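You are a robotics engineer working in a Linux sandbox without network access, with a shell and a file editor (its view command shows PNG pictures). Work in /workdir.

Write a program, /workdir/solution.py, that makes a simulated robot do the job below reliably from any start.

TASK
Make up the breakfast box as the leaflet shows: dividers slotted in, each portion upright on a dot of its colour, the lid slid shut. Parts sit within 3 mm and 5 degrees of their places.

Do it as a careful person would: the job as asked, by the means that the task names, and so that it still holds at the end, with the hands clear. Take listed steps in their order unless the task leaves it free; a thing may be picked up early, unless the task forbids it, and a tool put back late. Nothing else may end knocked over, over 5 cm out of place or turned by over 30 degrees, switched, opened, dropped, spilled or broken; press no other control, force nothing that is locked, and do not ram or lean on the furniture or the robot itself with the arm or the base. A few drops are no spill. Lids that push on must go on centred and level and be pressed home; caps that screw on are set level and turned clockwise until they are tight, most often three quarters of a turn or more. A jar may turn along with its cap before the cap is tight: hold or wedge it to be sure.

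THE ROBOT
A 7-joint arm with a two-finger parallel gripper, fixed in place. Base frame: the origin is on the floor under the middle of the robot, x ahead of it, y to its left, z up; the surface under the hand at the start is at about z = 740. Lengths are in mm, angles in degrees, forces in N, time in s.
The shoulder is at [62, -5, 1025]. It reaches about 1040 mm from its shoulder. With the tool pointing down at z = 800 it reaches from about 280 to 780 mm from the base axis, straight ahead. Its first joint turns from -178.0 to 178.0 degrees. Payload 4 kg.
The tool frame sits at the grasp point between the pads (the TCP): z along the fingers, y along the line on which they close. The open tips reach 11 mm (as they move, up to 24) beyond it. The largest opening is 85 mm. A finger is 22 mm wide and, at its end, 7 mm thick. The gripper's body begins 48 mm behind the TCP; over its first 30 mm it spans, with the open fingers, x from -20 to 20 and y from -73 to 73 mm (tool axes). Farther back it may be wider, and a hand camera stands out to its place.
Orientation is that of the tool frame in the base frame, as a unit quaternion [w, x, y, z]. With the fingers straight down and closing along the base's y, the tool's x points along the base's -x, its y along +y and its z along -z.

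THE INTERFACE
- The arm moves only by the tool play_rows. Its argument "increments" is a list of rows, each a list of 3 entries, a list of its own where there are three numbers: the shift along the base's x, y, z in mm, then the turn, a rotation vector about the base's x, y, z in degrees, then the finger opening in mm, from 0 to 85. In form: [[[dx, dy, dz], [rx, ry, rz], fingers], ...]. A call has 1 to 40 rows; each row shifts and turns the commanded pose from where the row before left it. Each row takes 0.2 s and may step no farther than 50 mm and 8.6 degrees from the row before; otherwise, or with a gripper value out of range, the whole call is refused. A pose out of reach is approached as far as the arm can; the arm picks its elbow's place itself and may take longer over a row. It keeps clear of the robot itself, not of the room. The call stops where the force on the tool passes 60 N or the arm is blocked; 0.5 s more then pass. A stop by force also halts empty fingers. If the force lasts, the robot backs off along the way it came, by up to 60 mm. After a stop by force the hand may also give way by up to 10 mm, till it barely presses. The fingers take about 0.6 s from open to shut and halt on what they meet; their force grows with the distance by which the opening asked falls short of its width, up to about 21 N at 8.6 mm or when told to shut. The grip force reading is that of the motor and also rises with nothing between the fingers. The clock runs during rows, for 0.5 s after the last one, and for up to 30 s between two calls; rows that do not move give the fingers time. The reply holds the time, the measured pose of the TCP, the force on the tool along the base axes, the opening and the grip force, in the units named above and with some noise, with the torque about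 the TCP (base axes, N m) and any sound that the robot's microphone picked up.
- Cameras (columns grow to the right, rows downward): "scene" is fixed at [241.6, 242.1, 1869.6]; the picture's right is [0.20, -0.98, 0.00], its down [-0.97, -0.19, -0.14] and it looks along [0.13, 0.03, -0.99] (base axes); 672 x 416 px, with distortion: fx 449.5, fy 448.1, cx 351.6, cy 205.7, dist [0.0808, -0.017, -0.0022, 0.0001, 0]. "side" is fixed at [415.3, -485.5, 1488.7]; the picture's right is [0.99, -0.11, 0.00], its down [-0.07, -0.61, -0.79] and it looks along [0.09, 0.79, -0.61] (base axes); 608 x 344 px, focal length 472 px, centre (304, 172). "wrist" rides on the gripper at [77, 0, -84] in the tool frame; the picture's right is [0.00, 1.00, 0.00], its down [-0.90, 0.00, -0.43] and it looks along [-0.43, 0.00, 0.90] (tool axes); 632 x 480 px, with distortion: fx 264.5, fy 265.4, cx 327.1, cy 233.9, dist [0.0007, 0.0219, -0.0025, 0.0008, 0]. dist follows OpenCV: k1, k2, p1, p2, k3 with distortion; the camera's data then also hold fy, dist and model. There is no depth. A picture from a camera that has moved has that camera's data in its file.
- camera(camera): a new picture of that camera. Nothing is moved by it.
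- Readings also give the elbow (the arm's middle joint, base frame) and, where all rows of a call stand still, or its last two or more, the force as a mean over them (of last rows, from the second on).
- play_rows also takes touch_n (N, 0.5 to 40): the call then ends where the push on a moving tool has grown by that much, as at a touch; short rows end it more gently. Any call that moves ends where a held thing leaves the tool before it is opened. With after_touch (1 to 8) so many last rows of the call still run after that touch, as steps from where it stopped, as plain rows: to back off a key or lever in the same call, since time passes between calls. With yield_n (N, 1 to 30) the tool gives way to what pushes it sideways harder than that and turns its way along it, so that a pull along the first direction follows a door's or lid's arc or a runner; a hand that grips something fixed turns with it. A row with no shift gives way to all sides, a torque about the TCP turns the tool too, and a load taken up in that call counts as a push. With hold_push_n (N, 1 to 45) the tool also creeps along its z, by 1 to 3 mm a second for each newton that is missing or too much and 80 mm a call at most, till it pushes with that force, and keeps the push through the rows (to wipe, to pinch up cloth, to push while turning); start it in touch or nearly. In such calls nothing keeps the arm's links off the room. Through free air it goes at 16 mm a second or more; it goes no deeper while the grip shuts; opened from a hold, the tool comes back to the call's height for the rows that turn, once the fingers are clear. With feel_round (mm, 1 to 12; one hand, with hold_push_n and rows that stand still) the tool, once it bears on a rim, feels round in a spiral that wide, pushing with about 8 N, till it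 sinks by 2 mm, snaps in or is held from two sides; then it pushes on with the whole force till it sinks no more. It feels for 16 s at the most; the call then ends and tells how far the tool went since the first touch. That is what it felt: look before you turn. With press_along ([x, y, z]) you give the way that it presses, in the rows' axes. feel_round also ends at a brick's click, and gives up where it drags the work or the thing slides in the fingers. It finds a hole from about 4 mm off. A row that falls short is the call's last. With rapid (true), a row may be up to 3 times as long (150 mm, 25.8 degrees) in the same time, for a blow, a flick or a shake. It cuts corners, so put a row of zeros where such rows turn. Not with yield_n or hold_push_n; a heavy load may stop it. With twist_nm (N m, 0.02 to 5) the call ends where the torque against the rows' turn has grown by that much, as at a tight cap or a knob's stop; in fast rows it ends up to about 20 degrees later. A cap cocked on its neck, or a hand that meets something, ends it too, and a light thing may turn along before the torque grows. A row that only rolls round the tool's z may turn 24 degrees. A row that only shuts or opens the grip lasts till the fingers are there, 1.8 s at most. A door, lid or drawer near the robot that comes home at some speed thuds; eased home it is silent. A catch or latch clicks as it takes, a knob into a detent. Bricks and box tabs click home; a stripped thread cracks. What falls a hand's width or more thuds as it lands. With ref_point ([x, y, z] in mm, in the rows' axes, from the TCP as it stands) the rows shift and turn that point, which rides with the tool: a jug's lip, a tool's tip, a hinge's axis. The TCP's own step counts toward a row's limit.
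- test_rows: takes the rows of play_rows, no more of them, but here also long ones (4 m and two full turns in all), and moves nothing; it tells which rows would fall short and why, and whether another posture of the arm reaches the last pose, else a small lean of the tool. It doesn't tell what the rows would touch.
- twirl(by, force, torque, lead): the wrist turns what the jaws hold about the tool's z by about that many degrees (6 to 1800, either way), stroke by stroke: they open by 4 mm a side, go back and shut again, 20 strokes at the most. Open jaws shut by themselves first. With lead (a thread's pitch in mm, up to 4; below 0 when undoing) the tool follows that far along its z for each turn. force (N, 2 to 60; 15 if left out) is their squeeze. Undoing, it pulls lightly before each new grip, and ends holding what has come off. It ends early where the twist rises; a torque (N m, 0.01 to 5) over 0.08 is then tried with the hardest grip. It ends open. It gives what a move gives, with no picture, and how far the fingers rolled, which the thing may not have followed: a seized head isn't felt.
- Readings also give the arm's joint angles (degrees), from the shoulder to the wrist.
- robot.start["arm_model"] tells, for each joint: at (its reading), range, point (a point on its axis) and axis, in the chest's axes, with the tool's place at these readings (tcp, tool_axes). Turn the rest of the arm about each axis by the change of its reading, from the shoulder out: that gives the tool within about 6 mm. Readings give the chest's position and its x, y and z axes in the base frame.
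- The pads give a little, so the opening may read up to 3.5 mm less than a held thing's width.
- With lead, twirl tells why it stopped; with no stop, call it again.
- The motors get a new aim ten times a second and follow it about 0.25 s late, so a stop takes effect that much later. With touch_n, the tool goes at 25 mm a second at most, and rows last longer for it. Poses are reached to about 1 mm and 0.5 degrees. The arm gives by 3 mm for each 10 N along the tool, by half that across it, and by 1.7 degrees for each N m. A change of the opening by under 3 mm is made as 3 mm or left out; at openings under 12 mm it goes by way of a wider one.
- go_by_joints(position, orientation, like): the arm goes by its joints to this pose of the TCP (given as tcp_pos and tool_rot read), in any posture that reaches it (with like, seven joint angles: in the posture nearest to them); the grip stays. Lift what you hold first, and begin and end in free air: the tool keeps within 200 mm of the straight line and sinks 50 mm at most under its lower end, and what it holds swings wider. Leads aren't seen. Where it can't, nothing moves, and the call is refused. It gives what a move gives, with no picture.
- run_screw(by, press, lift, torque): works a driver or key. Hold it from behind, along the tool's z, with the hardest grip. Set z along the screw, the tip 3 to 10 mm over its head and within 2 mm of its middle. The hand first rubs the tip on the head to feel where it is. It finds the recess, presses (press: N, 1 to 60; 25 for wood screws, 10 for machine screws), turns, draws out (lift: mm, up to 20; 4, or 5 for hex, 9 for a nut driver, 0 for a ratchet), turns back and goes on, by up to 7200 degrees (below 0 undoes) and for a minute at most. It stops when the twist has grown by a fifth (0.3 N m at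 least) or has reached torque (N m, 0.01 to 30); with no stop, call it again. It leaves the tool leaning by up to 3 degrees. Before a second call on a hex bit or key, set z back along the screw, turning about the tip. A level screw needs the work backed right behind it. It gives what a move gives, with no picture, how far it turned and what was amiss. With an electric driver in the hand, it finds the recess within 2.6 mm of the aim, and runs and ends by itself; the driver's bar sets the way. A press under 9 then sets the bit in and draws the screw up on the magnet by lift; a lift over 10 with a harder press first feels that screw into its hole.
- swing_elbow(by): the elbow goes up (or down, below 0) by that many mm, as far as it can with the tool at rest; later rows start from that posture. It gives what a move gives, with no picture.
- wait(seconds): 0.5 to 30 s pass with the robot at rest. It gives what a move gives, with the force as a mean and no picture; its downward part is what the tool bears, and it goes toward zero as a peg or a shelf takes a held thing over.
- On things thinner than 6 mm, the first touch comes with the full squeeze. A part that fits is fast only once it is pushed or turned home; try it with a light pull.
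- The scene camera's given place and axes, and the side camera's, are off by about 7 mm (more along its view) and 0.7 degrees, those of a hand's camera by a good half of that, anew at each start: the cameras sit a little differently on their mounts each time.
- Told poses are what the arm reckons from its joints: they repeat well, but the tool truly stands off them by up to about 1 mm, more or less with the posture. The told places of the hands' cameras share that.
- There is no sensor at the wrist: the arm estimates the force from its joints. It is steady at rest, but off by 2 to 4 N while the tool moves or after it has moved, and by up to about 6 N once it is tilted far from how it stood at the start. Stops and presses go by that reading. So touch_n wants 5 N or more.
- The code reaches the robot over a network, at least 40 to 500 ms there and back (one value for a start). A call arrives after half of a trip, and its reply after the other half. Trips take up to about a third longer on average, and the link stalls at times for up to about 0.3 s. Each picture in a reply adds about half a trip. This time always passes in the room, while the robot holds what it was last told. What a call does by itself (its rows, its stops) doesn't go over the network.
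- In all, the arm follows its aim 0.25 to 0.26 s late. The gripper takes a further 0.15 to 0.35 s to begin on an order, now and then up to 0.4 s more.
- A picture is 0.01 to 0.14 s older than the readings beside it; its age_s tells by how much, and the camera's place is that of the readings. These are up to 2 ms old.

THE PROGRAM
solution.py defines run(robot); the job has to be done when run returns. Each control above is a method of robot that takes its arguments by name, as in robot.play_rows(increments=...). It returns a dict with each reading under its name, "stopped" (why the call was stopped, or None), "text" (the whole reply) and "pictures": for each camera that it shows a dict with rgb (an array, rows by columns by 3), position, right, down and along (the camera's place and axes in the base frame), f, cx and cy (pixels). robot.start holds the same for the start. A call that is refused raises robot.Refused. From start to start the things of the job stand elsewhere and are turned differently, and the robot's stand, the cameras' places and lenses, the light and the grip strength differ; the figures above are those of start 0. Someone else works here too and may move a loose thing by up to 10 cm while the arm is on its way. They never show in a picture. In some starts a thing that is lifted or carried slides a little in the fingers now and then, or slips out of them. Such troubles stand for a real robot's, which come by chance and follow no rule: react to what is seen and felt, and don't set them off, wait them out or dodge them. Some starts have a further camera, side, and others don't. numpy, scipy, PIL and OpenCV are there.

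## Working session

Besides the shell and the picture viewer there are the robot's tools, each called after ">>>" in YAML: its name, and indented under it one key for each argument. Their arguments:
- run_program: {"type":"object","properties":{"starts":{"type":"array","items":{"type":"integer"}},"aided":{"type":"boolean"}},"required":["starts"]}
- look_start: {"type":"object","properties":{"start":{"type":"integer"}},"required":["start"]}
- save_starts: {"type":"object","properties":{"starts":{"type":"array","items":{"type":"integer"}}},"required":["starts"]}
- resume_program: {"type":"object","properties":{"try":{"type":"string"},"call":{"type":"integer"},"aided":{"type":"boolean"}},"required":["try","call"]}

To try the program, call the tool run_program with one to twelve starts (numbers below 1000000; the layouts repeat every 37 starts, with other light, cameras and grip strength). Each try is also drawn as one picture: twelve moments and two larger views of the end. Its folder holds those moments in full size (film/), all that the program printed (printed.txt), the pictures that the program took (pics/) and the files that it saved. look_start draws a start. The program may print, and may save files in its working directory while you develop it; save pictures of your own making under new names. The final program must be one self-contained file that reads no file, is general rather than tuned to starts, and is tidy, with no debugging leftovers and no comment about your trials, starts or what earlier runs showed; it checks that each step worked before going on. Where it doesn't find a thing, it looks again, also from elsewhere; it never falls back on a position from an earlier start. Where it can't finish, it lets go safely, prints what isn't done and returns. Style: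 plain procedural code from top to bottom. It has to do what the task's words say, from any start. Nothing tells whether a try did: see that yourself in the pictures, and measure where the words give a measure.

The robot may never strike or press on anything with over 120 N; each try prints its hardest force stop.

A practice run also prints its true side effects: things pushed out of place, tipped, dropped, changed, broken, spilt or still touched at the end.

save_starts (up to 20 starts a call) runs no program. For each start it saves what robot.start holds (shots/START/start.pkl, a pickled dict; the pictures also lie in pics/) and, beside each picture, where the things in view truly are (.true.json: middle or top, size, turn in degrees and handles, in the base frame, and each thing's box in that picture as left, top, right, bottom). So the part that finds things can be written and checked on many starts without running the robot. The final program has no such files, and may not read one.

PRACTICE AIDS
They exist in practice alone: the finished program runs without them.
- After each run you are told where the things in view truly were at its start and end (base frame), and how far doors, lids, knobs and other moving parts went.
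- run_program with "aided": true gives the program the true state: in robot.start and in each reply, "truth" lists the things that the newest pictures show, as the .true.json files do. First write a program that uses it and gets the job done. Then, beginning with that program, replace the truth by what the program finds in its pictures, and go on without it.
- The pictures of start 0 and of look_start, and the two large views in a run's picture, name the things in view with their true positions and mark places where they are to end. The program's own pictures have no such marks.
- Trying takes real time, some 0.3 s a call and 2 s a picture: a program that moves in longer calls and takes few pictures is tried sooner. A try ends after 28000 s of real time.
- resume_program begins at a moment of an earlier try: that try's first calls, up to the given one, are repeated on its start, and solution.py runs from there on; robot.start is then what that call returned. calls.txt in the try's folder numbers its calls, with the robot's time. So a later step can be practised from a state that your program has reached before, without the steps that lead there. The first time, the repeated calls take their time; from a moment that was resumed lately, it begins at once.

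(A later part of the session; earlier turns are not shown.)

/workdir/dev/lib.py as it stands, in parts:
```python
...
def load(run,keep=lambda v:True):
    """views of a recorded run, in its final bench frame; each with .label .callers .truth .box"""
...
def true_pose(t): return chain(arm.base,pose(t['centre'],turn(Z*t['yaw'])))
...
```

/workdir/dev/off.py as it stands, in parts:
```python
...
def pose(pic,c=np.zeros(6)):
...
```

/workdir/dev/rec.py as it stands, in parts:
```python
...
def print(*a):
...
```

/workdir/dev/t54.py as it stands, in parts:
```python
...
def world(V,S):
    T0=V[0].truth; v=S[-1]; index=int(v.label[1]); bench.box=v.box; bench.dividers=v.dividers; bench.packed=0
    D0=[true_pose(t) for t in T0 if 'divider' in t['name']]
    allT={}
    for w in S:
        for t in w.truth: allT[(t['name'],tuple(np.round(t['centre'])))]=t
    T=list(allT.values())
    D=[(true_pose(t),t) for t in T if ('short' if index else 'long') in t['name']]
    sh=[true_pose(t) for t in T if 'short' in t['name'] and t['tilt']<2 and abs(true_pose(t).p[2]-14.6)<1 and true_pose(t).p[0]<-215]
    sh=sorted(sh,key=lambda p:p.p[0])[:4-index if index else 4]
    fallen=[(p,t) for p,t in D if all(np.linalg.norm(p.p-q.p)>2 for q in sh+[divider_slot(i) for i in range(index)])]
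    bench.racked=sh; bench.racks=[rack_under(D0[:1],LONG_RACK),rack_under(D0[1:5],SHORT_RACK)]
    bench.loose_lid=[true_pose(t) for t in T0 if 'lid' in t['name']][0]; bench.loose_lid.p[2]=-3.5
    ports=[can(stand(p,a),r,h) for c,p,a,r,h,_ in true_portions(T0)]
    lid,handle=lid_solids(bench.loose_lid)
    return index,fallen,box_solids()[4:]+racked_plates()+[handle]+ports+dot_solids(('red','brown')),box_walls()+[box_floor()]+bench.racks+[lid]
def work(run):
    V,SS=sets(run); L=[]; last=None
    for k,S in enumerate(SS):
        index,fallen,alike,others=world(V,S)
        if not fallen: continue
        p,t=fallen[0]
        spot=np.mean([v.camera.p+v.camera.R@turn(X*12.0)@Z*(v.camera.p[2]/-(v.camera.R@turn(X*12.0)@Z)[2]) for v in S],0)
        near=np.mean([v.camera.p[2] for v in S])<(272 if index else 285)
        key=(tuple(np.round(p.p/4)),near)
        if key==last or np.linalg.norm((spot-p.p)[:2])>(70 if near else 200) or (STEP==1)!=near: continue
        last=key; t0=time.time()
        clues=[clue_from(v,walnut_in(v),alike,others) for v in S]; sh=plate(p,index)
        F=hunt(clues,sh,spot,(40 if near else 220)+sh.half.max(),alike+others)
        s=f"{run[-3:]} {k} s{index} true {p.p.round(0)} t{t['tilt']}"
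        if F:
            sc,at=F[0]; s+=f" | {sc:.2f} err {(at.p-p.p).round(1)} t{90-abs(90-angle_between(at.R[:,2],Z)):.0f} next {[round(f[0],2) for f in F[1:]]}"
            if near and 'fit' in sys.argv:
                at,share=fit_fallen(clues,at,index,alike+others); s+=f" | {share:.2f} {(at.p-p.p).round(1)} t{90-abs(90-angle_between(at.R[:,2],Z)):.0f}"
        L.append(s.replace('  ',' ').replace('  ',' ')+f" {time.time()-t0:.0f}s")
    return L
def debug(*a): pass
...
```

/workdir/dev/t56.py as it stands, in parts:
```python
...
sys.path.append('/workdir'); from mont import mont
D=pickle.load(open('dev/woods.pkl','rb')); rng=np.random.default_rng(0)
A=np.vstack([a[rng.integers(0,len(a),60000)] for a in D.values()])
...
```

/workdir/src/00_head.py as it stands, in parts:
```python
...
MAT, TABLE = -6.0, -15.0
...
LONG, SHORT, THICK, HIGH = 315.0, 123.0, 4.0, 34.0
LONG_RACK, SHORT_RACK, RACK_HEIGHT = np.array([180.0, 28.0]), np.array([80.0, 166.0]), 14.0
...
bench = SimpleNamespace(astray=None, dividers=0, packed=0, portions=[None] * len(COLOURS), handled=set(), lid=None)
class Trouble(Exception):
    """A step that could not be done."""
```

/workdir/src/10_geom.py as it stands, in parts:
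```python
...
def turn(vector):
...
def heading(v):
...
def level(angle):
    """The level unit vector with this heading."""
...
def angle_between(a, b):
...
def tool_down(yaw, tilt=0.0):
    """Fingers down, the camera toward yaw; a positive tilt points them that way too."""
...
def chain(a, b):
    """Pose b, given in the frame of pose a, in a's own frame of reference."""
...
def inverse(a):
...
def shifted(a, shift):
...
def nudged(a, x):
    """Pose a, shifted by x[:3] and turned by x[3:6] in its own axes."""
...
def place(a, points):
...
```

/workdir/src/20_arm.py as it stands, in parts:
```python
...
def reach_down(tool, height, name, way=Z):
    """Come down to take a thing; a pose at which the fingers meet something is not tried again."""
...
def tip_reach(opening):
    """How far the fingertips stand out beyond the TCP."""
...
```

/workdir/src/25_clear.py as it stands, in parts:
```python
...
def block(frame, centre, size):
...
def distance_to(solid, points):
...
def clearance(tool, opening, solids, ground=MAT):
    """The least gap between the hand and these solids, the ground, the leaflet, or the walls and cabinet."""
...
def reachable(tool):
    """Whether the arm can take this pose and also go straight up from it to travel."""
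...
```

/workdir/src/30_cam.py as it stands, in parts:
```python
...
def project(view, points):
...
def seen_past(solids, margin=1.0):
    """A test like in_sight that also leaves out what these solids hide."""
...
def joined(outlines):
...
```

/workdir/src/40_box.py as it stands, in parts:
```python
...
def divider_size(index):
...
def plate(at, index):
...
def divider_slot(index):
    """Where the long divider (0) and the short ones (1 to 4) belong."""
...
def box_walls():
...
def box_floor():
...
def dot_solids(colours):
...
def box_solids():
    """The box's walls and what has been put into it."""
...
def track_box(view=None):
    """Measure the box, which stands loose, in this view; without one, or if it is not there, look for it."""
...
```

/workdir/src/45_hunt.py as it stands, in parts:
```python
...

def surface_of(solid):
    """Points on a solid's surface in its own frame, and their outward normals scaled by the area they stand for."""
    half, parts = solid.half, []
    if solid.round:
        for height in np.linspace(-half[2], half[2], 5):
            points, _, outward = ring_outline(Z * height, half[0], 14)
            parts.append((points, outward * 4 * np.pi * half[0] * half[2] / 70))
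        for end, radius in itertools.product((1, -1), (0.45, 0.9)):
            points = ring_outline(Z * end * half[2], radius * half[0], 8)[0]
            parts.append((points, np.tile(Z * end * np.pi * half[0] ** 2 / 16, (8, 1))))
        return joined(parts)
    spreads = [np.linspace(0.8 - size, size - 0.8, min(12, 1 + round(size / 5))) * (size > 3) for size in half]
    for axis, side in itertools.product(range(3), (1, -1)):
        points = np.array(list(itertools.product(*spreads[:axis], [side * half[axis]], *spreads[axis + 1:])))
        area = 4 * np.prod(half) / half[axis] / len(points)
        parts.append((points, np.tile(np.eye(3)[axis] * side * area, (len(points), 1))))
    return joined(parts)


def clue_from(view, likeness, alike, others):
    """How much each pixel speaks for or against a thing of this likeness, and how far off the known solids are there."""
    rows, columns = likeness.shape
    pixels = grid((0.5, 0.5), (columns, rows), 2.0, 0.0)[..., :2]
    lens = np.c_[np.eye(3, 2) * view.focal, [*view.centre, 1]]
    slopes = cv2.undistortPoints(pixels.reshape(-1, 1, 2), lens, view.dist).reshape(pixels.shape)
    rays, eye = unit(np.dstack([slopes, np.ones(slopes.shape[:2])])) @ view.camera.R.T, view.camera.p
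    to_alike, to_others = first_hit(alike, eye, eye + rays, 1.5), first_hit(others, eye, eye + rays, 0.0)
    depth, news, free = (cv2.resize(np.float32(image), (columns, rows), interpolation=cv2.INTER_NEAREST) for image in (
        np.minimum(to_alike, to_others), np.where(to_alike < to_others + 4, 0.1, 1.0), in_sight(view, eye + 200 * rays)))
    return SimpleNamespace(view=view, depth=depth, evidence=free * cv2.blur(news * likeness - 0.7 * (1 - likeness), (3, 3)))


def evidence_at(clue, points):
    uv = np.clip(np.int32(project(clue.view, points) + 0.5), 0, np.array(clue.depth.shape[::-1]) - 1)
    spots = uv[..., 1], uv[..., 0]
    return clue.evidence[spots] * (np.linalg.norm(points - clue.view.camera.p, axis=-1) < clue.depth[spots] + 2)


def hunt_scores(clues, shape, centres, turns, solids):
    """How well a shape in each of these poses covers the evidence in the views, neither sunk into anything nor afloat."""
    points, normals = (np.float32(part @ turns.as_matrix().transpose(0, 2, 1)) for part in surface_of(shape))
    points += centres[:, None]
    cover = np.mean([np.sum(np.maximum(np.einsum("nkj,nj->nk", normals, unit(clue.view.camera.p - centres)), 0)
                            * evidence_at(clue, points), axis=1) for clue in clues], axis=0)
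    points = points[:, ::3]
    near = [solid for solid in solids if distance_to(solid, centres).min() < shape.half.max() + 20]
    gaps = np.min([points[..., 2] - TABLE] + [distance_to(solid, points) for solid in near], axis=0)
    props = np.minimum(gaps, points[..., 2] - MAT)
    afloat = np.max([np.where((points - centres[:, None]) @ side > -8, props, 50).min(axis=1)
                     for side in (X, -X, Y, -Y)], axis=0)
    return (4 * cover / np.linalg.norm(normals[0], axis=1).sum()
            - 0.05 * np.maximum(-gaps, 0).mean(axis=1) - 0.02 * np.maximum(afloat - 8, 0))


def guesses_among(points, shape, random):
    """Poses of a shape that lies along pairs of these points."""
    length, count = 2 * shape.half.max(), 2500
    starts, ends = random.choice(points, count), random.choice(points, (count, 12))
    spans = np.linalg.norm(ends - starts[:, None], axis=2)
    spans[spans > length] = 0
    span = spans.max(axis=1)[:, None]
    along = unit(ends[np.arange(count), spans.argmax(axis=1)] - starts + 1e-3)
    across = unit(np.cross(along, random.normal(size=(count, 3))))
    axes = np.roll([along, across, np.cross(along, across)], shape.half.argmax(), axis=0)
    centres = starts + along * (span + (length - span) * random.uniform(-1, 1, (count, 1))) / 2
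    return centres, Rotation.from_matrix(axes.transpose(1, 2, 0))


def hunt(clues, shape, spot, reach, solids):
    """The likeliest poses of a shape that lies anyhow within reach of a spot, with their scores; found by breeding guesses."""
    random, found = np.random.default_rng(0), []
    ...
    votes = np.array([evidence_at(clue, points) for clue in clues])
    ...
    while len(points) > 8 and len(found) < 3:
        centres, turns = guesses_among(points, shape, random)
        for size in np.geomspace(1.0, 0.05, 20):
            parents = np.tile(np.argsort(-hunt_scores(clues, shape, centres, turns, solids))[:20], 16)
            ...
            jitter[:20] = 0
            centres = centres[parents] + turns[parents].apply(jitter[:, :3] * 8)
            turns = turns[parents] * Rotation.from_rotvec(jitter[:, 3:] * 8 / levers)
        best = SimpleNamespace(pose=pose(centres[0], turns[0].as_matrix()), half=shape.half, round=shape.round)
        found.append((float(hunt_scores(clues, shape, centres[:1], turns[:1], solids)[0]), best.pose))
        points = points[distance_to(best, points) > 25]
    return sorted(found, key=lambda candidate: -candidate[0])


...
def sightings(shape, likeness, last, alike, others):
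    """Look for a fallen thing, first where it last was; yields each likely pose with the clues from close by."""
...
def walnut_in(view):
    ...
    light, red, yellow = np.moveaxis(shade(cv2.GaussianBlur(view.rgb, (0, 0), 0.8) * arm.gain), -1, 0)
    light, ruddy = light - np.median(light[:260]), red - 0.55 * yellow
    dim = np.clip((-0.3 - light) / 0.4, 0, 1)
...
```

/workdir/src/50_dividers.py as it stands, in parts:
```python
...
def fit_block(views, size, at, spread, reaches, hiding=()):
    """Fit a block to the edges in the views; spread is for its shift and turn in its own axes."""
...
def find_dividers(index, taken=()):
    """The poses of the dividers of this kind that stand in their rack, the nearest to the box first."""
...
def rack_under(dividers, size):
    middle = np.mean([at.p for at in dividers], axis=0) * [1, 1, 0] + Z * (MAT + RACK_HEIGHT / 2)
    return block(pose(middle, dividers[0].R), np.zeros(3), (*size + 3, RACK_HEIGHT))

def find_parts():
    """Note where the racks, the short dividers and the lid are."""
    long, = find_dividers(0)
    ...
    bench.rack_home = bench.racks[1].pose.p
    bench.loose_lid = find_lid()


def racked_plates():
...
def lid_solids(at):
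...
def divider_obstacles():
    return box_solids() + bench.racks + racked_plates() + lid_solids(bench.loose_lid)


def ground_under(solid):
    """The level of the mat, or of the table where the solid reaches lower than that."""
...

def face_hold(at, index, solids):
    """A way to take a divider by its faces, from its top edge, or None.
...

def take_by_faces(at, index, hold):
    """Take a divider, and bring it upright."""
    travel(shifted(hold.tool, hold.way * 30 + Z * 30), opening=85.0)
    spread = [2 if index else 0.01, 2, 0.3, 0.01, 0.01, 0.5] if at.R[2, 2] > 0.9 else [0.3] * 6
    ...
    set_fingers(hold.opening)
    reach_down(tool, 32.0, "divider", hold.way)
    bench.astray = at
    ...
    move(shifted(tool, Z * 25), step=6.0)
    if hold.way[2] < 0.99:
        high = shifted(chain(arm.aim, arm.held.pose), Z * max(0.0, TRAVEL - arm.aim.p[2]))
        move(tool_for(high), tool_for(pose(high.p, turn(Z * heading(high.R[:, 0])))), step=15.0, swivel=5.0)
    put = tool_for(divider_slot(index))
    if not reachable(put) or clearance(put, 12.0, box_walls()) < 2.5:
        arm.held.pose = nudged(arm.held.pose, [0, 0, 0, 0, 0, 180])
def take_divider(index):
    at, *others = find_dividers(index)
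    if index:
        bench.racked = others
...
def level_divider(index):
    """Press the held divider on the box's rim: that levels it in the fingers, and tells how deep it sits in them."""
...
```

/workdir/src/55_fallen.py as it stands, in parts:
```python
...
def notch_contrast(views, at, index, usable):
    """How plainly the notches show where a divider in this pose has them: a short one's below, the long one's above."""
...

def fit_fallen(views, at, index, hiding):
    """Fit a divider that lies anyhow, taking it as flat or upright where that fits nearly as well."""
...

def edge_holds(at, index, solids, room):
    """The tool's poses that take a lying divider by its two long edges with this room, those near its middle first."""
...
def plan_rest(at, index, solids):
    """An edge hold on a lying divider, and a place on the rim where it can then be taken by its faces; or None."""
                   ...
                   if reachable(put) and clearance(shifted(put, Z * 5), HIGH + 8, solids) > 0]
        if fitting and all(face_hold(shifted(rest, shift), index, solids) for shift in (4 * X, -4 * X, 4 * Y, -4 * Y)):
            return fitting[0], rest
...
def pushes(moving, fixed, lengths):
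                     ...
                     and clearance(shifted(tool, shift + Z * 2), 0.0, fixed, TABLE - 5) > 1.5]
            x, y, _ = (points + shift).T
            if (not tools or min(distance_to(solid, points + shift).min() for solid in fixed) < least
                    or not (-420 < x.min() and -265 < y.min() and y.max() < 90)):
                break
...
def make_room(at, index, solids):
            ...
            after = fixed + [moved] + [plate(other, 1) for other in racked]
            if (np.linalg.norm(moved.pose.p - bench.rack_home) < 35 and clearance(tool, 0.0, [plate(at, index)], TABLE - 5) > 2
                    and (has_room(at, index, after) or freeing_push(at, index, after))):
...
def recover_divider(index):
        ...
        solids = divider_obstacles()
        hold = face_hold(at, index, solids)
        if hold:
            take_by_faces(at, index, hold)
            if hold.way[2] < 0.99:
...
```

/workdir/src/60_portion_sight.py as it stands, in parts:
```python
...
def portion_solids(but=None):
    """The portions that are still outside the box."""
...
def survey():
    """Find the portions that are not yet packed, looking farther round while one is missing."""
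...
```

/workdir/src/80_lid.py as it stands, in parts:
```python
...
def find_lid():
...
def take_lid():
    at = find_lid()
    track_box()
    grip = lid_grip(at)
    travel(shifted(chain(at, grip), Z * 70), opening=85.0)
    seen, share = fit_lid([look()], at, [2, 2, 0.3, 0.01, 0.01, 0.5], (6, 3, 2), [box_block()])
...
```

View /workdir/v/a.png

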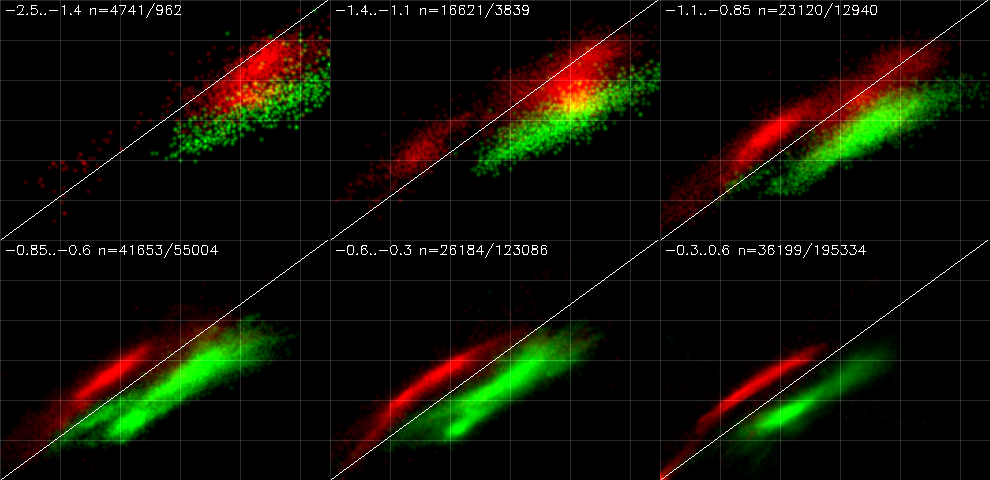

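```bash
cd /workdir && cat > dev/t57.py <<'E'
import pickle,numpy as np
from scipy.optimize import minimize
D=pickle.load(open('dev/woods.pkl','rb')); rng=np.random.default_rng(0)
A=np.vstack([a[rng.integers(0,len(a),30000)] for a in D.values()]); l,r,y,c=A.T
bins=np.digitize(l,[-1.4,-1.1,-0.85,-0.6,-0.3]); w=np.zeros(len(A))
for b in range(6):
    for k in (0,1): m=(bins==b)&(c==k); w[m]=1/m.sum()**0.75*(1.5 if k==0 else 1)
def rep(name,z): print(name,[(round((z[(bins==b)&(c==1)]<0).mean(),2).item(),round((z[(bins==b)&(c==0)]>0).mean(),2).item()) for b in range(6)])
rep('old',r-0.55*y+0.15*np.maximum(-0.5-l,0)+0.015)
for name,F in dict(a=[y*0+1,y,y*y],b=[y*0+1,y,y*y,l*y],c=[y*0+1,y,l*y*y],d=[y*0+1,y,y*y,l,l*y]).items():
    F=np.array(F).T
    x=minimize(lambda x:np.sum(w*np.logaddexp(0,-(2*c-1)*np.clip((r-F@x)/0.012,-6,6)*1.0))/w.sum(),np.r_[0,0.5,np.zeros(F.shape[1]-2)],method='Nelder-Mead',options=dict(maxiter=500,initial_simplex=np.r_[0,0.5,np.zeros(F.shape[1]-2)]+np.r_[np.zeros((1,F.shape[1])),np.eye(F.shape[1])*0.03])).x
    print(x.round(3)); rep(name,r-F@x)
E
python3 dev/t57.py
```

```text
old [(0.01, 0.7), (0.06, 0.42), (0.03, 0.2), (0.03, 0.11), (0.03, 0.02), (0.01, 0.01)]
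[-0.014  0.658 -0.238]
a [(0.22, 0.11), (0.26, 0.04), (0.1, 0.03), (0.04, 0.03), (0.02, 0.04), (0.02, 0.0)]
[-0.012  0.633 -0.113  0.069]
b [(0.1, 0.19), (0.22, 0.05), (0.09, 0.03), (0.05, 0.03), (0.03, 0.01), (0.02, 0.0)]
[-0.001  0.528  0.082]
c [(0.11, 0.19), (0.25, 0.04), (0.1, 0.03), (0.05, 0.04), (0.02, 0.02), (0.05, 0.0)]
[-0.011  0.61  -0.081 -0.014  0.09 ]
d [(0.09, 0.2), (0.22, 0.05), (0.09, 0.03), (0.05, 0.03), (0.03, 0.01), (0.02, 0.0)]
```

```bash
cd /workdir && python3 - <<'E'
def sub(f,a,b,n=1):
    s=open(f).read(); assert s.count(a)>=1,(f,a); open(f,'w').write(s.replace(a,b) if n==0 else s.replace(a,b,n))
f='src/45_hunt.py'
s=open(f).read()
a=s.index('def surface_of('); b=s.index('def clue_from')
s=s[:a]+'''def scatter(count):
    """Two rows of numbers that spread this many points evenly over the unit square."""
    steps = np.arange(count) + 0.5
    return steps / count, steps * 0.618034 % 1


def surface_of(solid):
    """Points all over a solid's surface in its own frame, and their outward normals scaled by the area they stand for."""
    half, parts = solid.half, []
    if solid.round:
        for end, count, area in ((0, 72, 4 * half[2]), (1, 24, half[0]), (-1, 24, half[0])):
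            a, b = scatter(count)
            outward = np.array([level(360 * angle) for angle in b])
            points = outward * np.sqrt(a)[:, None] + Z * end if end else outward + np.outer(2 * a - 1, Z)
            parts.append((points * half, (np.tile(Z * end, (count, 1)) if end else outward) * np.pi * half[0] * area / count))
        return joined(parts)
    for axis, side in itertools.product(range(3), (1, -1)):
        area = 4 * np.prod(half) / half[axis]
        count = min(55, round(math.sqrt(area) / 1.3))
        points = np.insert(2 * np.array(scatter(count)) - 1, axis, side, axis=0).T
        parts.append((points * half, np.tile(np.eye(3)[axis] * side * area / count, (count, 1))))
    return joined(parts)


'''+s[b:]
a=s.index('    cover = np.mean('); b=s.index('    points = points[:, ::3]')
s=s[:a]+'''    cover = 0.0
    for clue in clues:
        to_eye = clue.view.camera.p - centres
        weight = (clue.view.camera.p[2] - 20) ** 2 / np.linalg.norm(to_eye, axis=1) / to_eye[:, 2] ** 2 / len(clues)
        cover += weight * np.sum(np.maximum(np.einsum("nkj,nj->nk", normals, to_eye), 0) * evidence_at(clue, points), axis=1)
'''+s[b:]
a=s.index('    light, ruddy ='); 
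s=s[:a]+'''    light = light - np.median(light[:260])
    ruddy = red + 0.012 - yellow * (0.633 - 0.113 * yellow + 0.07 * light)
    dim = np.clip((-0.3 - light) / 0.4, 0, 1)
    margins = [ruddy / (0.02 + 0.025 * np.maximum(-0.6 - light, 0)), (0.16 - ruddy) / 0.04,
               (yellow - 0.16 * (1 - dim)) / 0.06, (red - 0.12 + 0.08 * dim) / 0.04, (0.35 - light) / 0.15]
    return np.clip(0.5 + np.min(margins, axis=0) / 2, 0, 1)


'''
s=s.replace('''        centres, turns = guesses_among(points, shape, random)
''','''        centres, turns = guesses_among(points, shape, random)
''').replace('''        points = points[distance_to(best, points) > 25]''','''        clues = [explained(clue, best) for clue in clues]
        points = points[np.sum([evidence_at(clue, points) > 0.4 for clue in clues], axis=0) >= 2]''')
s=s.replace('''def evidence_at(''','''def explained(clue, solid):
    """A clue without the evidence for this solid."""
    outline = np.int32(project(clue.view, place(solid.pose, surface_of(solid)[0])).round())
    mask = cv2.dilate(cv2.fillConvexPoly(np.zeros(clue.depth.shape, np.uint8), cv2.convexHull(outline), 1), np.ones((7, 7)))
    return SimpleNamespace(view=clue.view, depth=clue.depth, evidence=np.where(mask, np.minimum(clue.evidence, 0), clue.evidence))


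def evidence_at(''')
open(f,'w').write(s)
E
sed -i "s/dot_solids(('red','brown'))/dot_solids(('red','orange','brown'))/; s/if key==last or/if key in SEEN or/; s/last=key; t0/SEEN.add(key); t0/; s/key=(tuple(np.round(p.p\/4)),near)/key=(tuple(np.round(p.p\/12)),near)/; s/L=\[\]; last=None/L=[]; SEEN=set()/" dev/t54.py; time python3 dev/t54.py 039_start56,039_start51,039_start6,039_start71,038_start6 3 1
```

```text
t56 1 s0 true [-10. -82. 11.] t0 | 0.35 err [0.6 1.3 0.5] t2 next [-0.0, -0.0] 4s
t56 3 s0 true [-10. -77. 11.] t15 | 0.69 err [-1. 5.5 7.2] t37 next [] 2s
t51 1 s0 true [ -0. -102. 15.] t10 | 0.23 err [ 0.2 -1.2 9.8] t9 next [] 3s
t51 11 s1 true [-199. -56. 11.] t0 | 0.43 err [0.2 2.4 2.1] t3 next [-0.03] 2s
t51 13 s2 true [-181. -61. 9.] t36 | 0.74 err [ 2.5 2.4 -1.3] t39 next [] 1s
t51 15 s3 true [-117. 6. 34.] t98 | 0.73 err [-0.2 0.3 1.9] t87 next [-0.02, -0.02] 3s
t51 26 s3 true [-142. 24. 64.] t90 | 2.00 err [-0.6 -1.8 4.3] t81 next [0.01, -0.02] 3s
t51 28 s3 true [-155. 29. 64.] t90 | 2.18 err [1.1 0.5 0.9] t88 next [0.0, -0.02] 3s
t51 30 s3 true [-191. 58. -4.] t90 | 1.02 err [1.3 1.1 1.6] t83 next [] 2s
rt6 1 s0 true [ 9. -10. 29.] t91 | 1.51 err [11.9 -3.1 4.5] t72 next [] 3s
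rt6 25 s1 true [-191. -44. -4.] t90 | 0.91 err [1.8 0.8 0.7] t84 next [] 2s
rt6 33 s1 true [-191. -59. -4.] t90 | 0.96 err [ 1.1 -0.9 -0.5] t82 next [] 2s
rt6 35 s1 true [-136. -37. 64.] t90 | 2.02 err [ 1.4 -0.7 0.3] t80 next [] 1s
rt6 37 s1 true [-148. -45. 64.] t90 | 2.11 err [0.7 0.3 0.5] t87 next [] 2s
t71 1 s0 true [ 1. -86. 12.] t74 | 1.58 err [-0.1 -0.5 1.8] t71 next [0.02] 3s
t71 3 s0 true [-39. -87. 9.] t90 | 1.10 err [-0.9 1. 2. ] t85 next [-0.03] 3s
t71 15 s0 true [-53. 8. 38.] t90 | 1.64 err [-11.4 3.4 3.5] t86 next [0.06, -0.01] 4s
t71 26 s1 true [-143. -53. -5.] t90 | 0.95 err [-0.2 0.7 -0.8] t83 next [] 1s
t71 28 s1 true [-150. -56. -5.] t90 | 1.02 err [-0.4 0.1 -0.8] t84 next [] 1s
t71 30 s1 true [-73. -60. 63.] t90 | 2.01 err [-0.8 0.2 0.8] t88 next [-0.03, -0.03] 3s
t71 32 s2 true [-285. -91. 9.] t90 | 1.14 err [-1.3 -0.6 0.9] t86 next [] 1s
t71 34 s2 true [-307. -92. 9.] t90 | 1.11 err [-1.7 0.3 0.3] t90 next [] 1s
t71 36 s2 true [-46. -34. 43.] t106 | 1.89 err [-41.7 -20.9 23.5] t84 next [0.78, -0.01] 3s
t71 44 s2 true [-47. -29. 42.] t105 | 1.82 err [-31.4 -26.9 24.5] t85 next [0.69] 2s
t71 54 s3 true [-433. -64. -14.] t90 | 1.12 err [ 0.5 -0.3 5.7] t82 next [] 1s
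rt6 7 s0 true [ -1. -99. 14.] t0 | 0.25 err [ 1.3 0.9 -2. ] t3 next [] 2s
rt6 15 s1 true [-176. -43. 10.] t0 | 0.30 err [2.5 2.6 3.1] t5 next [] 2s
real	0m45.336s
user	1m7.669s
sys	0m1.686s
```

```bash
cd /workdir && python3 - <<'E'
def sub(f,a,b,n=1):
    s=open(f).read(); assert s.count(a)>=1,(f,a); open(f,'w').write(s.replace(a,b) if n==0 else s.replace(a,b,n))
f='src/45_hunt.py'
sub(f,'np.geomspace(1.0, 0.05, 20)','np.geomspace(1.0, 0.06, 30)')
sub(f,'jitter[:, :3] * 8)','jitter[:, :3] * (6 + shape.half / 8))')
sub(f,'''def guesses_among(''','''def hunt_score(clues, solid, solids):
    return float(hunt_scores(clues, solid, solid.pose.p[None], Rotation.from_matrix([solid.pose.R]), solids)[0])


def guesses_among(''')
sub(f,'''float(hunt_scores(clues, shape, centres[:1], turns[:1], solids)[0]), best.pose''','''hunt_score(clues, best, solids), best.pose''')
f='src/55_fallen.py'
s=open(f).read()
a=s.index('def fit_fallen('); b=s.index('def edge_holds')
s=s[:a]+'''def fit_fallen(clues, at, index, solids):
    """Fit a divider that lies anyhow, taking it as flat or upright where that fits nearly as well."""
    square = turn(Z * heading(at.R[:, 0])) @ turn(X * 90 * round(heading(at.R[2, :0:-1]) / 90))
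    starts = [(nudged(shifted(at, Z * up), [along, 0, 0, roll, 0, 0]), [3, 3, 3, 8, 3, 3], 0.1)
              for along, up, roll in ((0, 0, 0), (8, 0, 0), (-8, 0, 0), (0, -4, 0), (0, -2, 12), (0, -2, -12))]
    starts += [(pose(at.p + Z * up, square), [3, 3, 3, *(0.01 + 3 * np.abs(square[2]))], 0.0) for up in (0, -3, -6)]
    views, best = [clue.view for clue in clues], hunt_score(clues, plate(at, index), solids)
    fits = [(*fit_block(views, divider_size(index), start, spread, (5, 3, 2, 2), solids), doubt) for start, spread, doubt in starts]
    return max(fits, key=lambda fit: fit[1] - fit[2] + hunt_score(clues, plate(fit[0], index), solids) / (best + 0.2))[:2]


def find_astray(index):
    """The pose of a divider that is neither in its rack nor in its slots."""
    lid, handle = lid_solids(bench.loose_lid)
    alike = box_solids()[4:] + racked_plates() + portion_solids() + [handle] + dot_solids(("red", "orange", "brown"))
    others = box_walls() + bench.racks + [box_floor(), lid]
    for at, clues in sightings(plate(bench.astray, index), walnut_in, bench.astray.p, alike, others):
        at, share = fit_fallen(clues, at, index, alike + others)
        views, ways = [clue.view for clue in clues], [at, nudged(at, [0, 0, 0, 180, 0, 0])]
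        debug("fit", at.p, share, "rise", 90 - angle_between(at.R[:, 2], Z), np.array([notch_contrast(views, way, index, seen_past(alike + others, 0.0)) for way in ways]) * 10)
        if share > 0.45:
            return max(ways, key=lambda way: notch_contrast(views, way, index, seen_past(alike + others, 0.0))
                       + 0.04 * way.R[2, 2] ** 3)
    bench.astray = None
    raise Trouble("the fallen divider was not found")


'''+s[b:]
open(f,'w').write(s)
E
time python3 dev/t54.py 039_start56,039_start51,039_start6,039_start71,038_start6 3 1 fit | sed 's/ next \[[^]]*\]//'
```

```text
t56 1 s0 true [-10. -82. 11.] t0 | 0.34 err [1.7 1.6 0.4] t2 | 0.87 [-0.1 0.4 -1. ] t0 10s
t56 3 s0 true [-10. -77. 11.] t15 | 0.67 err [-3.1 5.3 6. ] t35 | 0.80 [-0.9 0.7 -0. ] t17 6s
t51 1 s0 true [ -0. -102. 15.] t10 | 0.23 err [-0.1 -1. 8.2] t9 | 0.76 [-0.2 -0. 0. ] t10 6s
t51 11 s1 true [-199. -56. 11.] t0 | 0.43 err [-0.1 2.2 1.5] t3 | 0.91 [0.3 0.4 0.4] t0 6s
t51 13 s2 true [-181. -61. 9.] t36 | 0.74 err [ 2.1 1.3 -0.2] t37 | 0.85 [ 1.3 0.7 -0.2] t36 6s
t51 15 s3 true [-117. 6. 34.] t98 | 0.73 err [-0.1 0.4 2.5] t87 | 0.75 [0.6 0.9 0.2] t80 8s
t51 26 s3 true [-142. 24. 64.] t90 | 2.01 err [-0.4 -1.4 2.9] t84 | 0.72 [0.1 0.2 0.5] t90 8s
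t51 28 s3 true [-155. 29. 64.] t90 | 2.18 err [1.3 0.4 1.5] t86 | 0.76 [ 0.9 -0.1 0.6] t90 8s
t51 30 s3 true [-191. 58. -4.] t90 | 1.03 err [1.1 1.2 1.3] t82 | 0.73 [ 1.2 0.8 -0.2] t90 5s
rt6 1 s0 true [ 9. -10. 29.] t91 | 1.52 err [11.8 -3.1 4.4] t70 | 0.81 [10.3 -2.2 4.9] t82 7s
rt6 25 s1 true [-191. -44. -4.] t90 | 0.91 err [ 1.7 0.9 -1.6] t88 | 0.82 [ 1.4 0.6 -0.3] t90 6s
rt6 33 s1 true [-191. -59. -4.] t90 | 0.96 err [ 1.3 -0.7 -0.7] t84 | 0.86 [ 1. -0.2 -0.6] t90 6s
rt6 35 s1 true [-136. -37. 64.] t90 | 2.02 err [ 1.4 -0.8 0.6] t80 | 0.69 [ 1.4 -0.4 0.8] t90 5s
rt6 37 s1 true [-148. -45. 64.] t90 | 2.14 err [1.2 0.2 0.9] t89 | 0.71 [ 0.9 -0.1 0.5] t90 6s
t71 1 s0 true [ 1. -86. 12.] t74 | 1.58 err [-0.4 -0.5 1.8] t72 | 0.97 [-1. -0.5 0.5] t75 7s
t71 3 s0 true [-39. -87. 9.] t90 | 1.10 err [-0.1 0.7 2.3] t80 | 0.82 [-0.8 0.3 0.5] t90 9s
t71 15 s0 true [-53. 8. 38.] t90 | 1.65 err [-0.4 -1.1 1.4] t84 | 0.87 [-0.4 -0.9 2.8] t81 8s
t71 26 s1 true [-143. -53. -5.] t90 | 0.95 err [-0.2 0.7 -0.6] t84 | 0.86 [-0.9 -0.8 -0. ] t90 5s
t71 28 s1 true [-150. -56. -5.] t90 | 1.02 err [-0.8 1.5 -0.2] t90 | 0.84 [-1. 0. -0.] t90 5s
t71 30 s1 true [-73. -60. 63.] t90 | 2.01 err [-0.9 0.2 0.8] t87 | 0.72 [-0.6 0.1 0.7] t90 7s
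t71 32 s2 true [-285. -91. 9.] t90 | 1.13 err [-1.1 -0.1 0.4] t85 | 0.74 [-1.1 -0.3 0.2] t90 5s
t71 34 s2 true [-307. -92. 9.] t90 | 1.11 err [-2.2 -0.3 0.6] t88 | 0.73 [-1.3 -0.4 0.2] t90 5s
t71 36 s2 true [-46. -34. 43.] t106 | 1.90 err [-41.8 -20.7 23.2] t83 | 0.71 [-41.8 -22.2 21.1] t90 7s
t71 44 s2 true [-47. -29. 42.] t105 | 1.82 err [-31.9 -26.5 24.3] t85 | 0.67 [-32.3 -26.8 21.6] t90 6s
t71 54 s3 true [-433. -64. -14.] t90 | 1.11 err [-0. 0.4 4.4] t85 | 0.86 [-1.2 -0.1 0.5] t90 4s
rt6 7 s0 true [ -1. -99. 14.] t0 | 0.25 err [ 1.2 0.7 -2.2] t2 | 0.81 [ 1.4 0.1 -1. ] t0 7s
rt6 15 s1 true [-176. -43. 10.] t0 | 0.30 err [ 2.6 3.8 -0. ] t3 | 0.93 [1.6 0.6 0. ] t0 6s
real	1m59.194s
user	2m58.730s
sys	0m1.722s
```

```bash
cd /workdir && python3 - <<'E'
def sub(f,a,b,n=1):
    s=open(f).read(); assert s.count(a)>=1,(f,a); open(f,'w').write(s.replace(a,b) if n==0 else s.replace(a,b,n))
f='src/50_dividers.py'
sub(f,'(*size + 3, RACK_HEIGHT)','(*size, RACK_HEIGHT)')
sub(f,'''"""Note where the racks, the short dividers and the lid are."""''','''"""Note where the racks, the short dividers, the lid and the portions are."""''')
sub(f,'''    bench.loose_lid = find_lid()
''','''    bench.loose_lid = find_lid()
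    survey()
''')
sub(f,'''racked_plates() + lid_solids(bench.loose_lid)
''','''racked_plates() + lid_solids(bench.loose_lid) + portion_solids()
''')
s=open(f).read()
a=s.index('def face_hold('); b=s.index('def take_by_faces')
s=s[:a]+'''def face_hold(at, index, solids, least=8):
    """A way to take a divider by its faces, at least this deep from its top edge, or None.

    One that lies too flat for the hand is rolled up about its foot as the fingers close, and gives way as it does.
    """
    slot, ground = divider_slot(index), ground_under(plate(at, index))
    asides = (17.0, 30.0) if index else (0.0, 20.0, -20.0)
    for roll in (0.0, 15.0, 25.0, 35.0, 45.0):
        foot = nudged(at, [0, 0, -HIGH / 2, -roll * np.sign(at.R[2, 1]), 0, 0])
        rolled = nudged(foot, [0, 0, HIGH / 2, 0, 0, 0])
        opening = round(12 + 2 * HIGH * math.sin(math.radians(roll)))
        give = HIGH * (1 - math.cos(math.radians(roll))) + tip_reach(THICK) - tip_reach(opening)
        for aside, tilt, yaw in itertools.product(asides, range(0, 45, 5), (0.0, 180.0)) if rolled.R[2, 2] > 0.5 else ():
            R = tool_down(yaw, tilt)
            for depth in range(18, least - 1, -1):
                grip = pose(Z * (HIGH / 2 - depth + 11 * abs(R[0, 2])) - aside * level(yaw) - R[:, 2] * tip_reach(THICK), R)
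                tool = chain(rolled, shifted(grip, -Z * give))
                puts = [chain(nudged(slot, [0, 0, 0, 0, 0, spin]), grip) for spin in (0, 180)]
                if not reachable(tool):
                    break
                if (all(clearance(shifted(tool, rolled.R[:, 2] * back), width, solids, ground) > 2.5
                        for back, width in ((0, opening), (0, THICK), (15, opening), (30, opening)))
                        and any(reachable(put) and clearance(put, 12.0, box_walls()) > 2.5 for put in puts)):
                    return SimpleNamespace(grip=shifted(grip, -Z * give / 3), tool=tool, opening=opening, way=rolled.R[:, 2])
    return None


'''+s[b:]
s=s.replace('''    at, *others = find_dividers(index)
''','''    bench.astray = bench.racks[min(index, 1)].pose
    at, *others = find_dividers(index)
''')
s=s.replace('''    reach_down(tool, 32.0, "divider", hold.way)''','''    reach_down(tool, 32.0 + hold.opening / 5, "divider", hold.way)''').replace('hold.way * 30 + Z * 30','hold.way * 40 + Z * 20')
open(f,'w').write(s)
f='src/55_fallen.py'
sub(f,'''def find_astray(index):''','''def track_racks(views, hiding):
    """Measure the racks, which stand loose; the short dividers go with theirs."""
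    for rack in bench.racks:
        at, share = fit_block(views, 2 * rack.half, rack.pose, [4, 4, 0.01, 0.01, 0.01, 2], (10, 6, 3, 2), hiding)
        debug("rack", share, at.p - rack.pose.p)
        if share > 0.5:
            if rack is bench.racks[1] and np.linalg.norm(at.p - rack.pose.p) > 3:
                bench.racked = [chain(at, chain(inverse(rack.pose), other)) for other in bench.racked]
            rack.pose = at


def find_astray(index):''')
sub(f,'''    lid, handle = lid_solids(bench.loose_lid)
''','''    track_box()
    lid, handle = lid_solids(bench.loose_lid)
''')
sub(f,'''        if share > 0.45:
''','''        if share > 0.55:
            track_racks(views, alike + box_walls() + [plate(at, index)])
''')
sub(f,'''face_hold(shifted(rest, shift), index, solids)''','''face_hold(shifted(rest, shift), index, solids, 16)''')
sub(f,'''            x, y, _ = (points + shift).T
''','''            x, y, _ = (points + shift).T
''')
sub(f,'''                    or not (-420 < x.min() and -265 < y.min() and y.max() < 90)):''','''                    or np.any((np.array([x.min() < -420, y.min() < -265, y.max() > 90])) & (way[[0, 1, 1]] * (-1, -1, 1) > 0.3))):''')
sub(f,'''        hold = face_hold(at, index, solids)
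        if hold:
''','''        hold = face_hold(at, index, solids, 14)
        plan = None if hold else plan_rest(at, index, solids)
        hold = hold or (None if plan else face_hold(at, index, solids))
        if hold:
''')
sub(f,'''            if hold.way[2] < 0.99:
                level_divider(index)
            return
        plan = plan_rest(at, index, solids)
        if plan:''','''            return level_divider(index)
        if plan:''')
sub(f,'''            if (np.linalg.norm(moved.pose.p - bench.rack_home) < 35''','''            if (np.linalg.norm(moved.pose.p - bench.rack_home) < 35''')
E
cat dev/t50.py | head -40
```

```text
exec(open('/workdir/dev/lib.py').read())
import time
for s in range(int(sys.argv[1]),37,2):
    d,things,B=shot(s); use_frame(B); bench.box=pose(np.zeros(3),np.eye(3)); out=[]; t0=time.time()
    P=[true_pose(t) for t in things[:5]]
    bench.racks=[block(at,Z*(MAT+7-at.p[2]),SHORT_RACK if i else LONG_RACK) for i,at in enumerate(P)]
    for i,at in enumerate(P):
        slot=divider_slot(i); bench.dividers=i; bench.racked=P[i+1:] if i else []
        if at.R[:,0]@slot.R[:,0]<0: at=nudged(at,[0,0,0,0,0,180])
        h=face_hold(at,i,divider_obstacles())
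        if h: g=h.grip; tip=g.p+g.R[:,2]*tip_reach(4); out.append(f"{17-tip[2]:.0f}/{angle_between(g.R[:,2],-Z):.0f}"+('' if h.opening==12 else '!'))
        else: out.append('X')
    for i,k,c,yaws in ((1,1,(-200,-170),(90,270,0,180)),(4,4,(-200,-170),(90,270)),(0,0,(0,-170),(0,180))):
        bench.dividers=k; bench.racked=[]
        for yaw in yaws:
            at=pose([*c,-4],turn(Z*yaw)@turn(X*90)); t0=time.time()
            pl=plan_rest(at,i,divider_obstacles())
            if pl: h=face_hold(pl[1],i,divider_obstacles()); out.append(f"[{pl[1].p[0]:.0f},{pl[1].p[1]:.0f},{heading(pl[1].R[:,2]):.0f} o{h.opening} {time.time()-t0:.0f}s]")
            else: out.append(f'[none {time.time()-t0:.0f}s]')
    print(s,*out,flush=True)
    if s>9: break
```

```bash
cd /workdir && python3 - <<'E'
s=open('dev/t50.py').read()
s=s.replace("bench.racks=[block(at,Z*(MAT+7-at.p[2]),SHORT_RACK if i else LONG_RACK) for i,at in enumerate(P)]","bench.racks=[rack_under(P[:1],LONG_RACK),rack_under(P[1:],SHORT_RACK)]; bench.loose_lid=[true_pose(t) for t in things if 'lid' in t['name']][0]; bench.loose_lid.p[2]=-3.5")
s=s.replace("if s>9: break","if s>13: break").replace("face_hold(pl[1],i,divider_obstacles())","face_hold(pl[1],i,divider_obstacles(),14)")
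open('dev/t50.py','w').write(s)
E
(timeout 550 python3 dev/t50.py 0 > /tmp/a0 2>&1 &  timeout 550 python3 dev/t50.py 1 > /tmp/a1 2>&1; wait); cat /tmp/a0 /tmp/a1 | cut -c1-250
```

```text
0 12/0 18/0 18/0 18/0 18/0 [-142,26,-30 o51 1s] [-142,26,-30 o51 1s] [-142,26,-30 o51 1s] [-142,26,-30 o51 1s] [-142,26,-30 o51 1s] [-142,26,-30 o51 1s] [none 0s] [none 0s]
2 12/0 18/0 18/0 18/0 18/0 [-142,26,-30 o51 1s] [-142,26,-30 o51 1s] [-142,26,-30 o51 1s] [-142,26,-30 o51 1s] [-142,26,-30 o51 1s] [-142,26,-30 o51 1s] [none 0s] [none 0s]
4 12/0 18/0 18/0 18/0 18/0 [-142,26,-30 o51 1s] [-142,26,-30 o51 1s] [-142,26,-30 o51 1s] [-142,26,-30 o51 1s] [-142,26,-30 o51 1s] [-142,26,-30 o51 1s] [none 0s] [none 0s]
6 12/0 16/10 17/5 18/0 18/0 [none 1s] [none 1s] [none 1s] [none 1s] [none 1s] [none 1s] [none 0s] [none 0s]
8 12/0 18/0 18/0 18/0 18/0 [-142,26,-30 o51 1s] [-142,26,-30 o51 1s] [-142,26,-30 o51 1s] [-142,26,-30 o51 1s] [-142,26,-30 o51 1s] [-142,26,-30 o51 1s] [none 0s] [none 0s]
10 12/0 18/0 18/0 18/0 18/0 [-142,26,-30 o51 1s] [-142,26,-30 o51 1s] [-142,26,-30 o51 1s] [-142,26,-30 o51 1s] [-142,26,-30 o51 1s] [-142,26,-30 o51 1s] [-70,-30,135 o60 9s] [-54,2,-60 o51 1s]
12 12/0 15/15 16/10 18/0 18/0 [none 1s] [none 1s] [none 1s] [none 1s] [none 1s] [none 1s] [none 0s] [none 0s]
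14 12/0 18/0 18/0 18/0 18/0 [-142,26,-30 o51 1s] [-142,26,-30 o51 1s] [-142,26,-30 o51 1s] [-142,26,-30 o51 1s] [-142,26,-30 o51 1s] [-142,26,-30 o51 1s] [none 0s] [none 0s]
1 12/0 18/0 18/0 18/0 18/0 [-142,26,-30 o51 1s] [-142,26,-30 o51 1s] [-142,26,-30 o51 1s] [-142,26,-30 o51 1s] [-142,26,-30 o51 1s] [-142,26,-30 o51 1s] [none 0s] [none 0s]
3 12/0 17/5 18/0 18/0 18/0 [none 1s] [none 1s] [none 1s] [none 1s] [none 1s] [none 1s] [none 0s] [none 0s]
5 12/0 15/15 16/10 18/0 18/0 [none 1s] [none 1s] [none 1s] [none 1s] [none 1s] [none 1s] [none 0s] [none 0s]
7 12/0 17/5 18/0 18/0 18/0 [none 0s] [none 0s] [none 1s] [none 1s] [none 0s] [none 0s] [-62,-6,60 o60 5s] [-46,2,-60 o51 1s]
9 12/0 17/5 18/0 18/0 18/0 [none 1s] [none 1s] [none 1s] [none 1s] [none 1s] [none 1s] [none 0s] [none 0s]
11 12/0 18/0 18/0 18/0 18/0 [none 0s] [none 0s] [-142,26,-30 o51 1s] [-142,26,-30 o51 1s] [none 0s] [none 0s] [-78,-14,60 o51 4s] [-54,2,60 o60 2s]
13 12/0 18/0 18/0 18/0 18/0 [-142,26,-30 o51 1s] [-142,26,-30 o51 1s] [-142,26,-30 o51 1s] [-142,26,-30 o51 1s] [-142,26,-30 o51 1s] [-142,26,-30 o51 1s] [none 0s] [none 0s]
15 12/0 18/0 18/0 18/0 18/0 [-142,26,-30 o51 1s] [-142,26,-30 o51 1s] [-142,26,-30 o51 1s] [-142,26,-30 o51 1s] [-142,26,-30 o51 1s] [-142,26,-30 o51 1s] [none 0s] [none 0s]
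```

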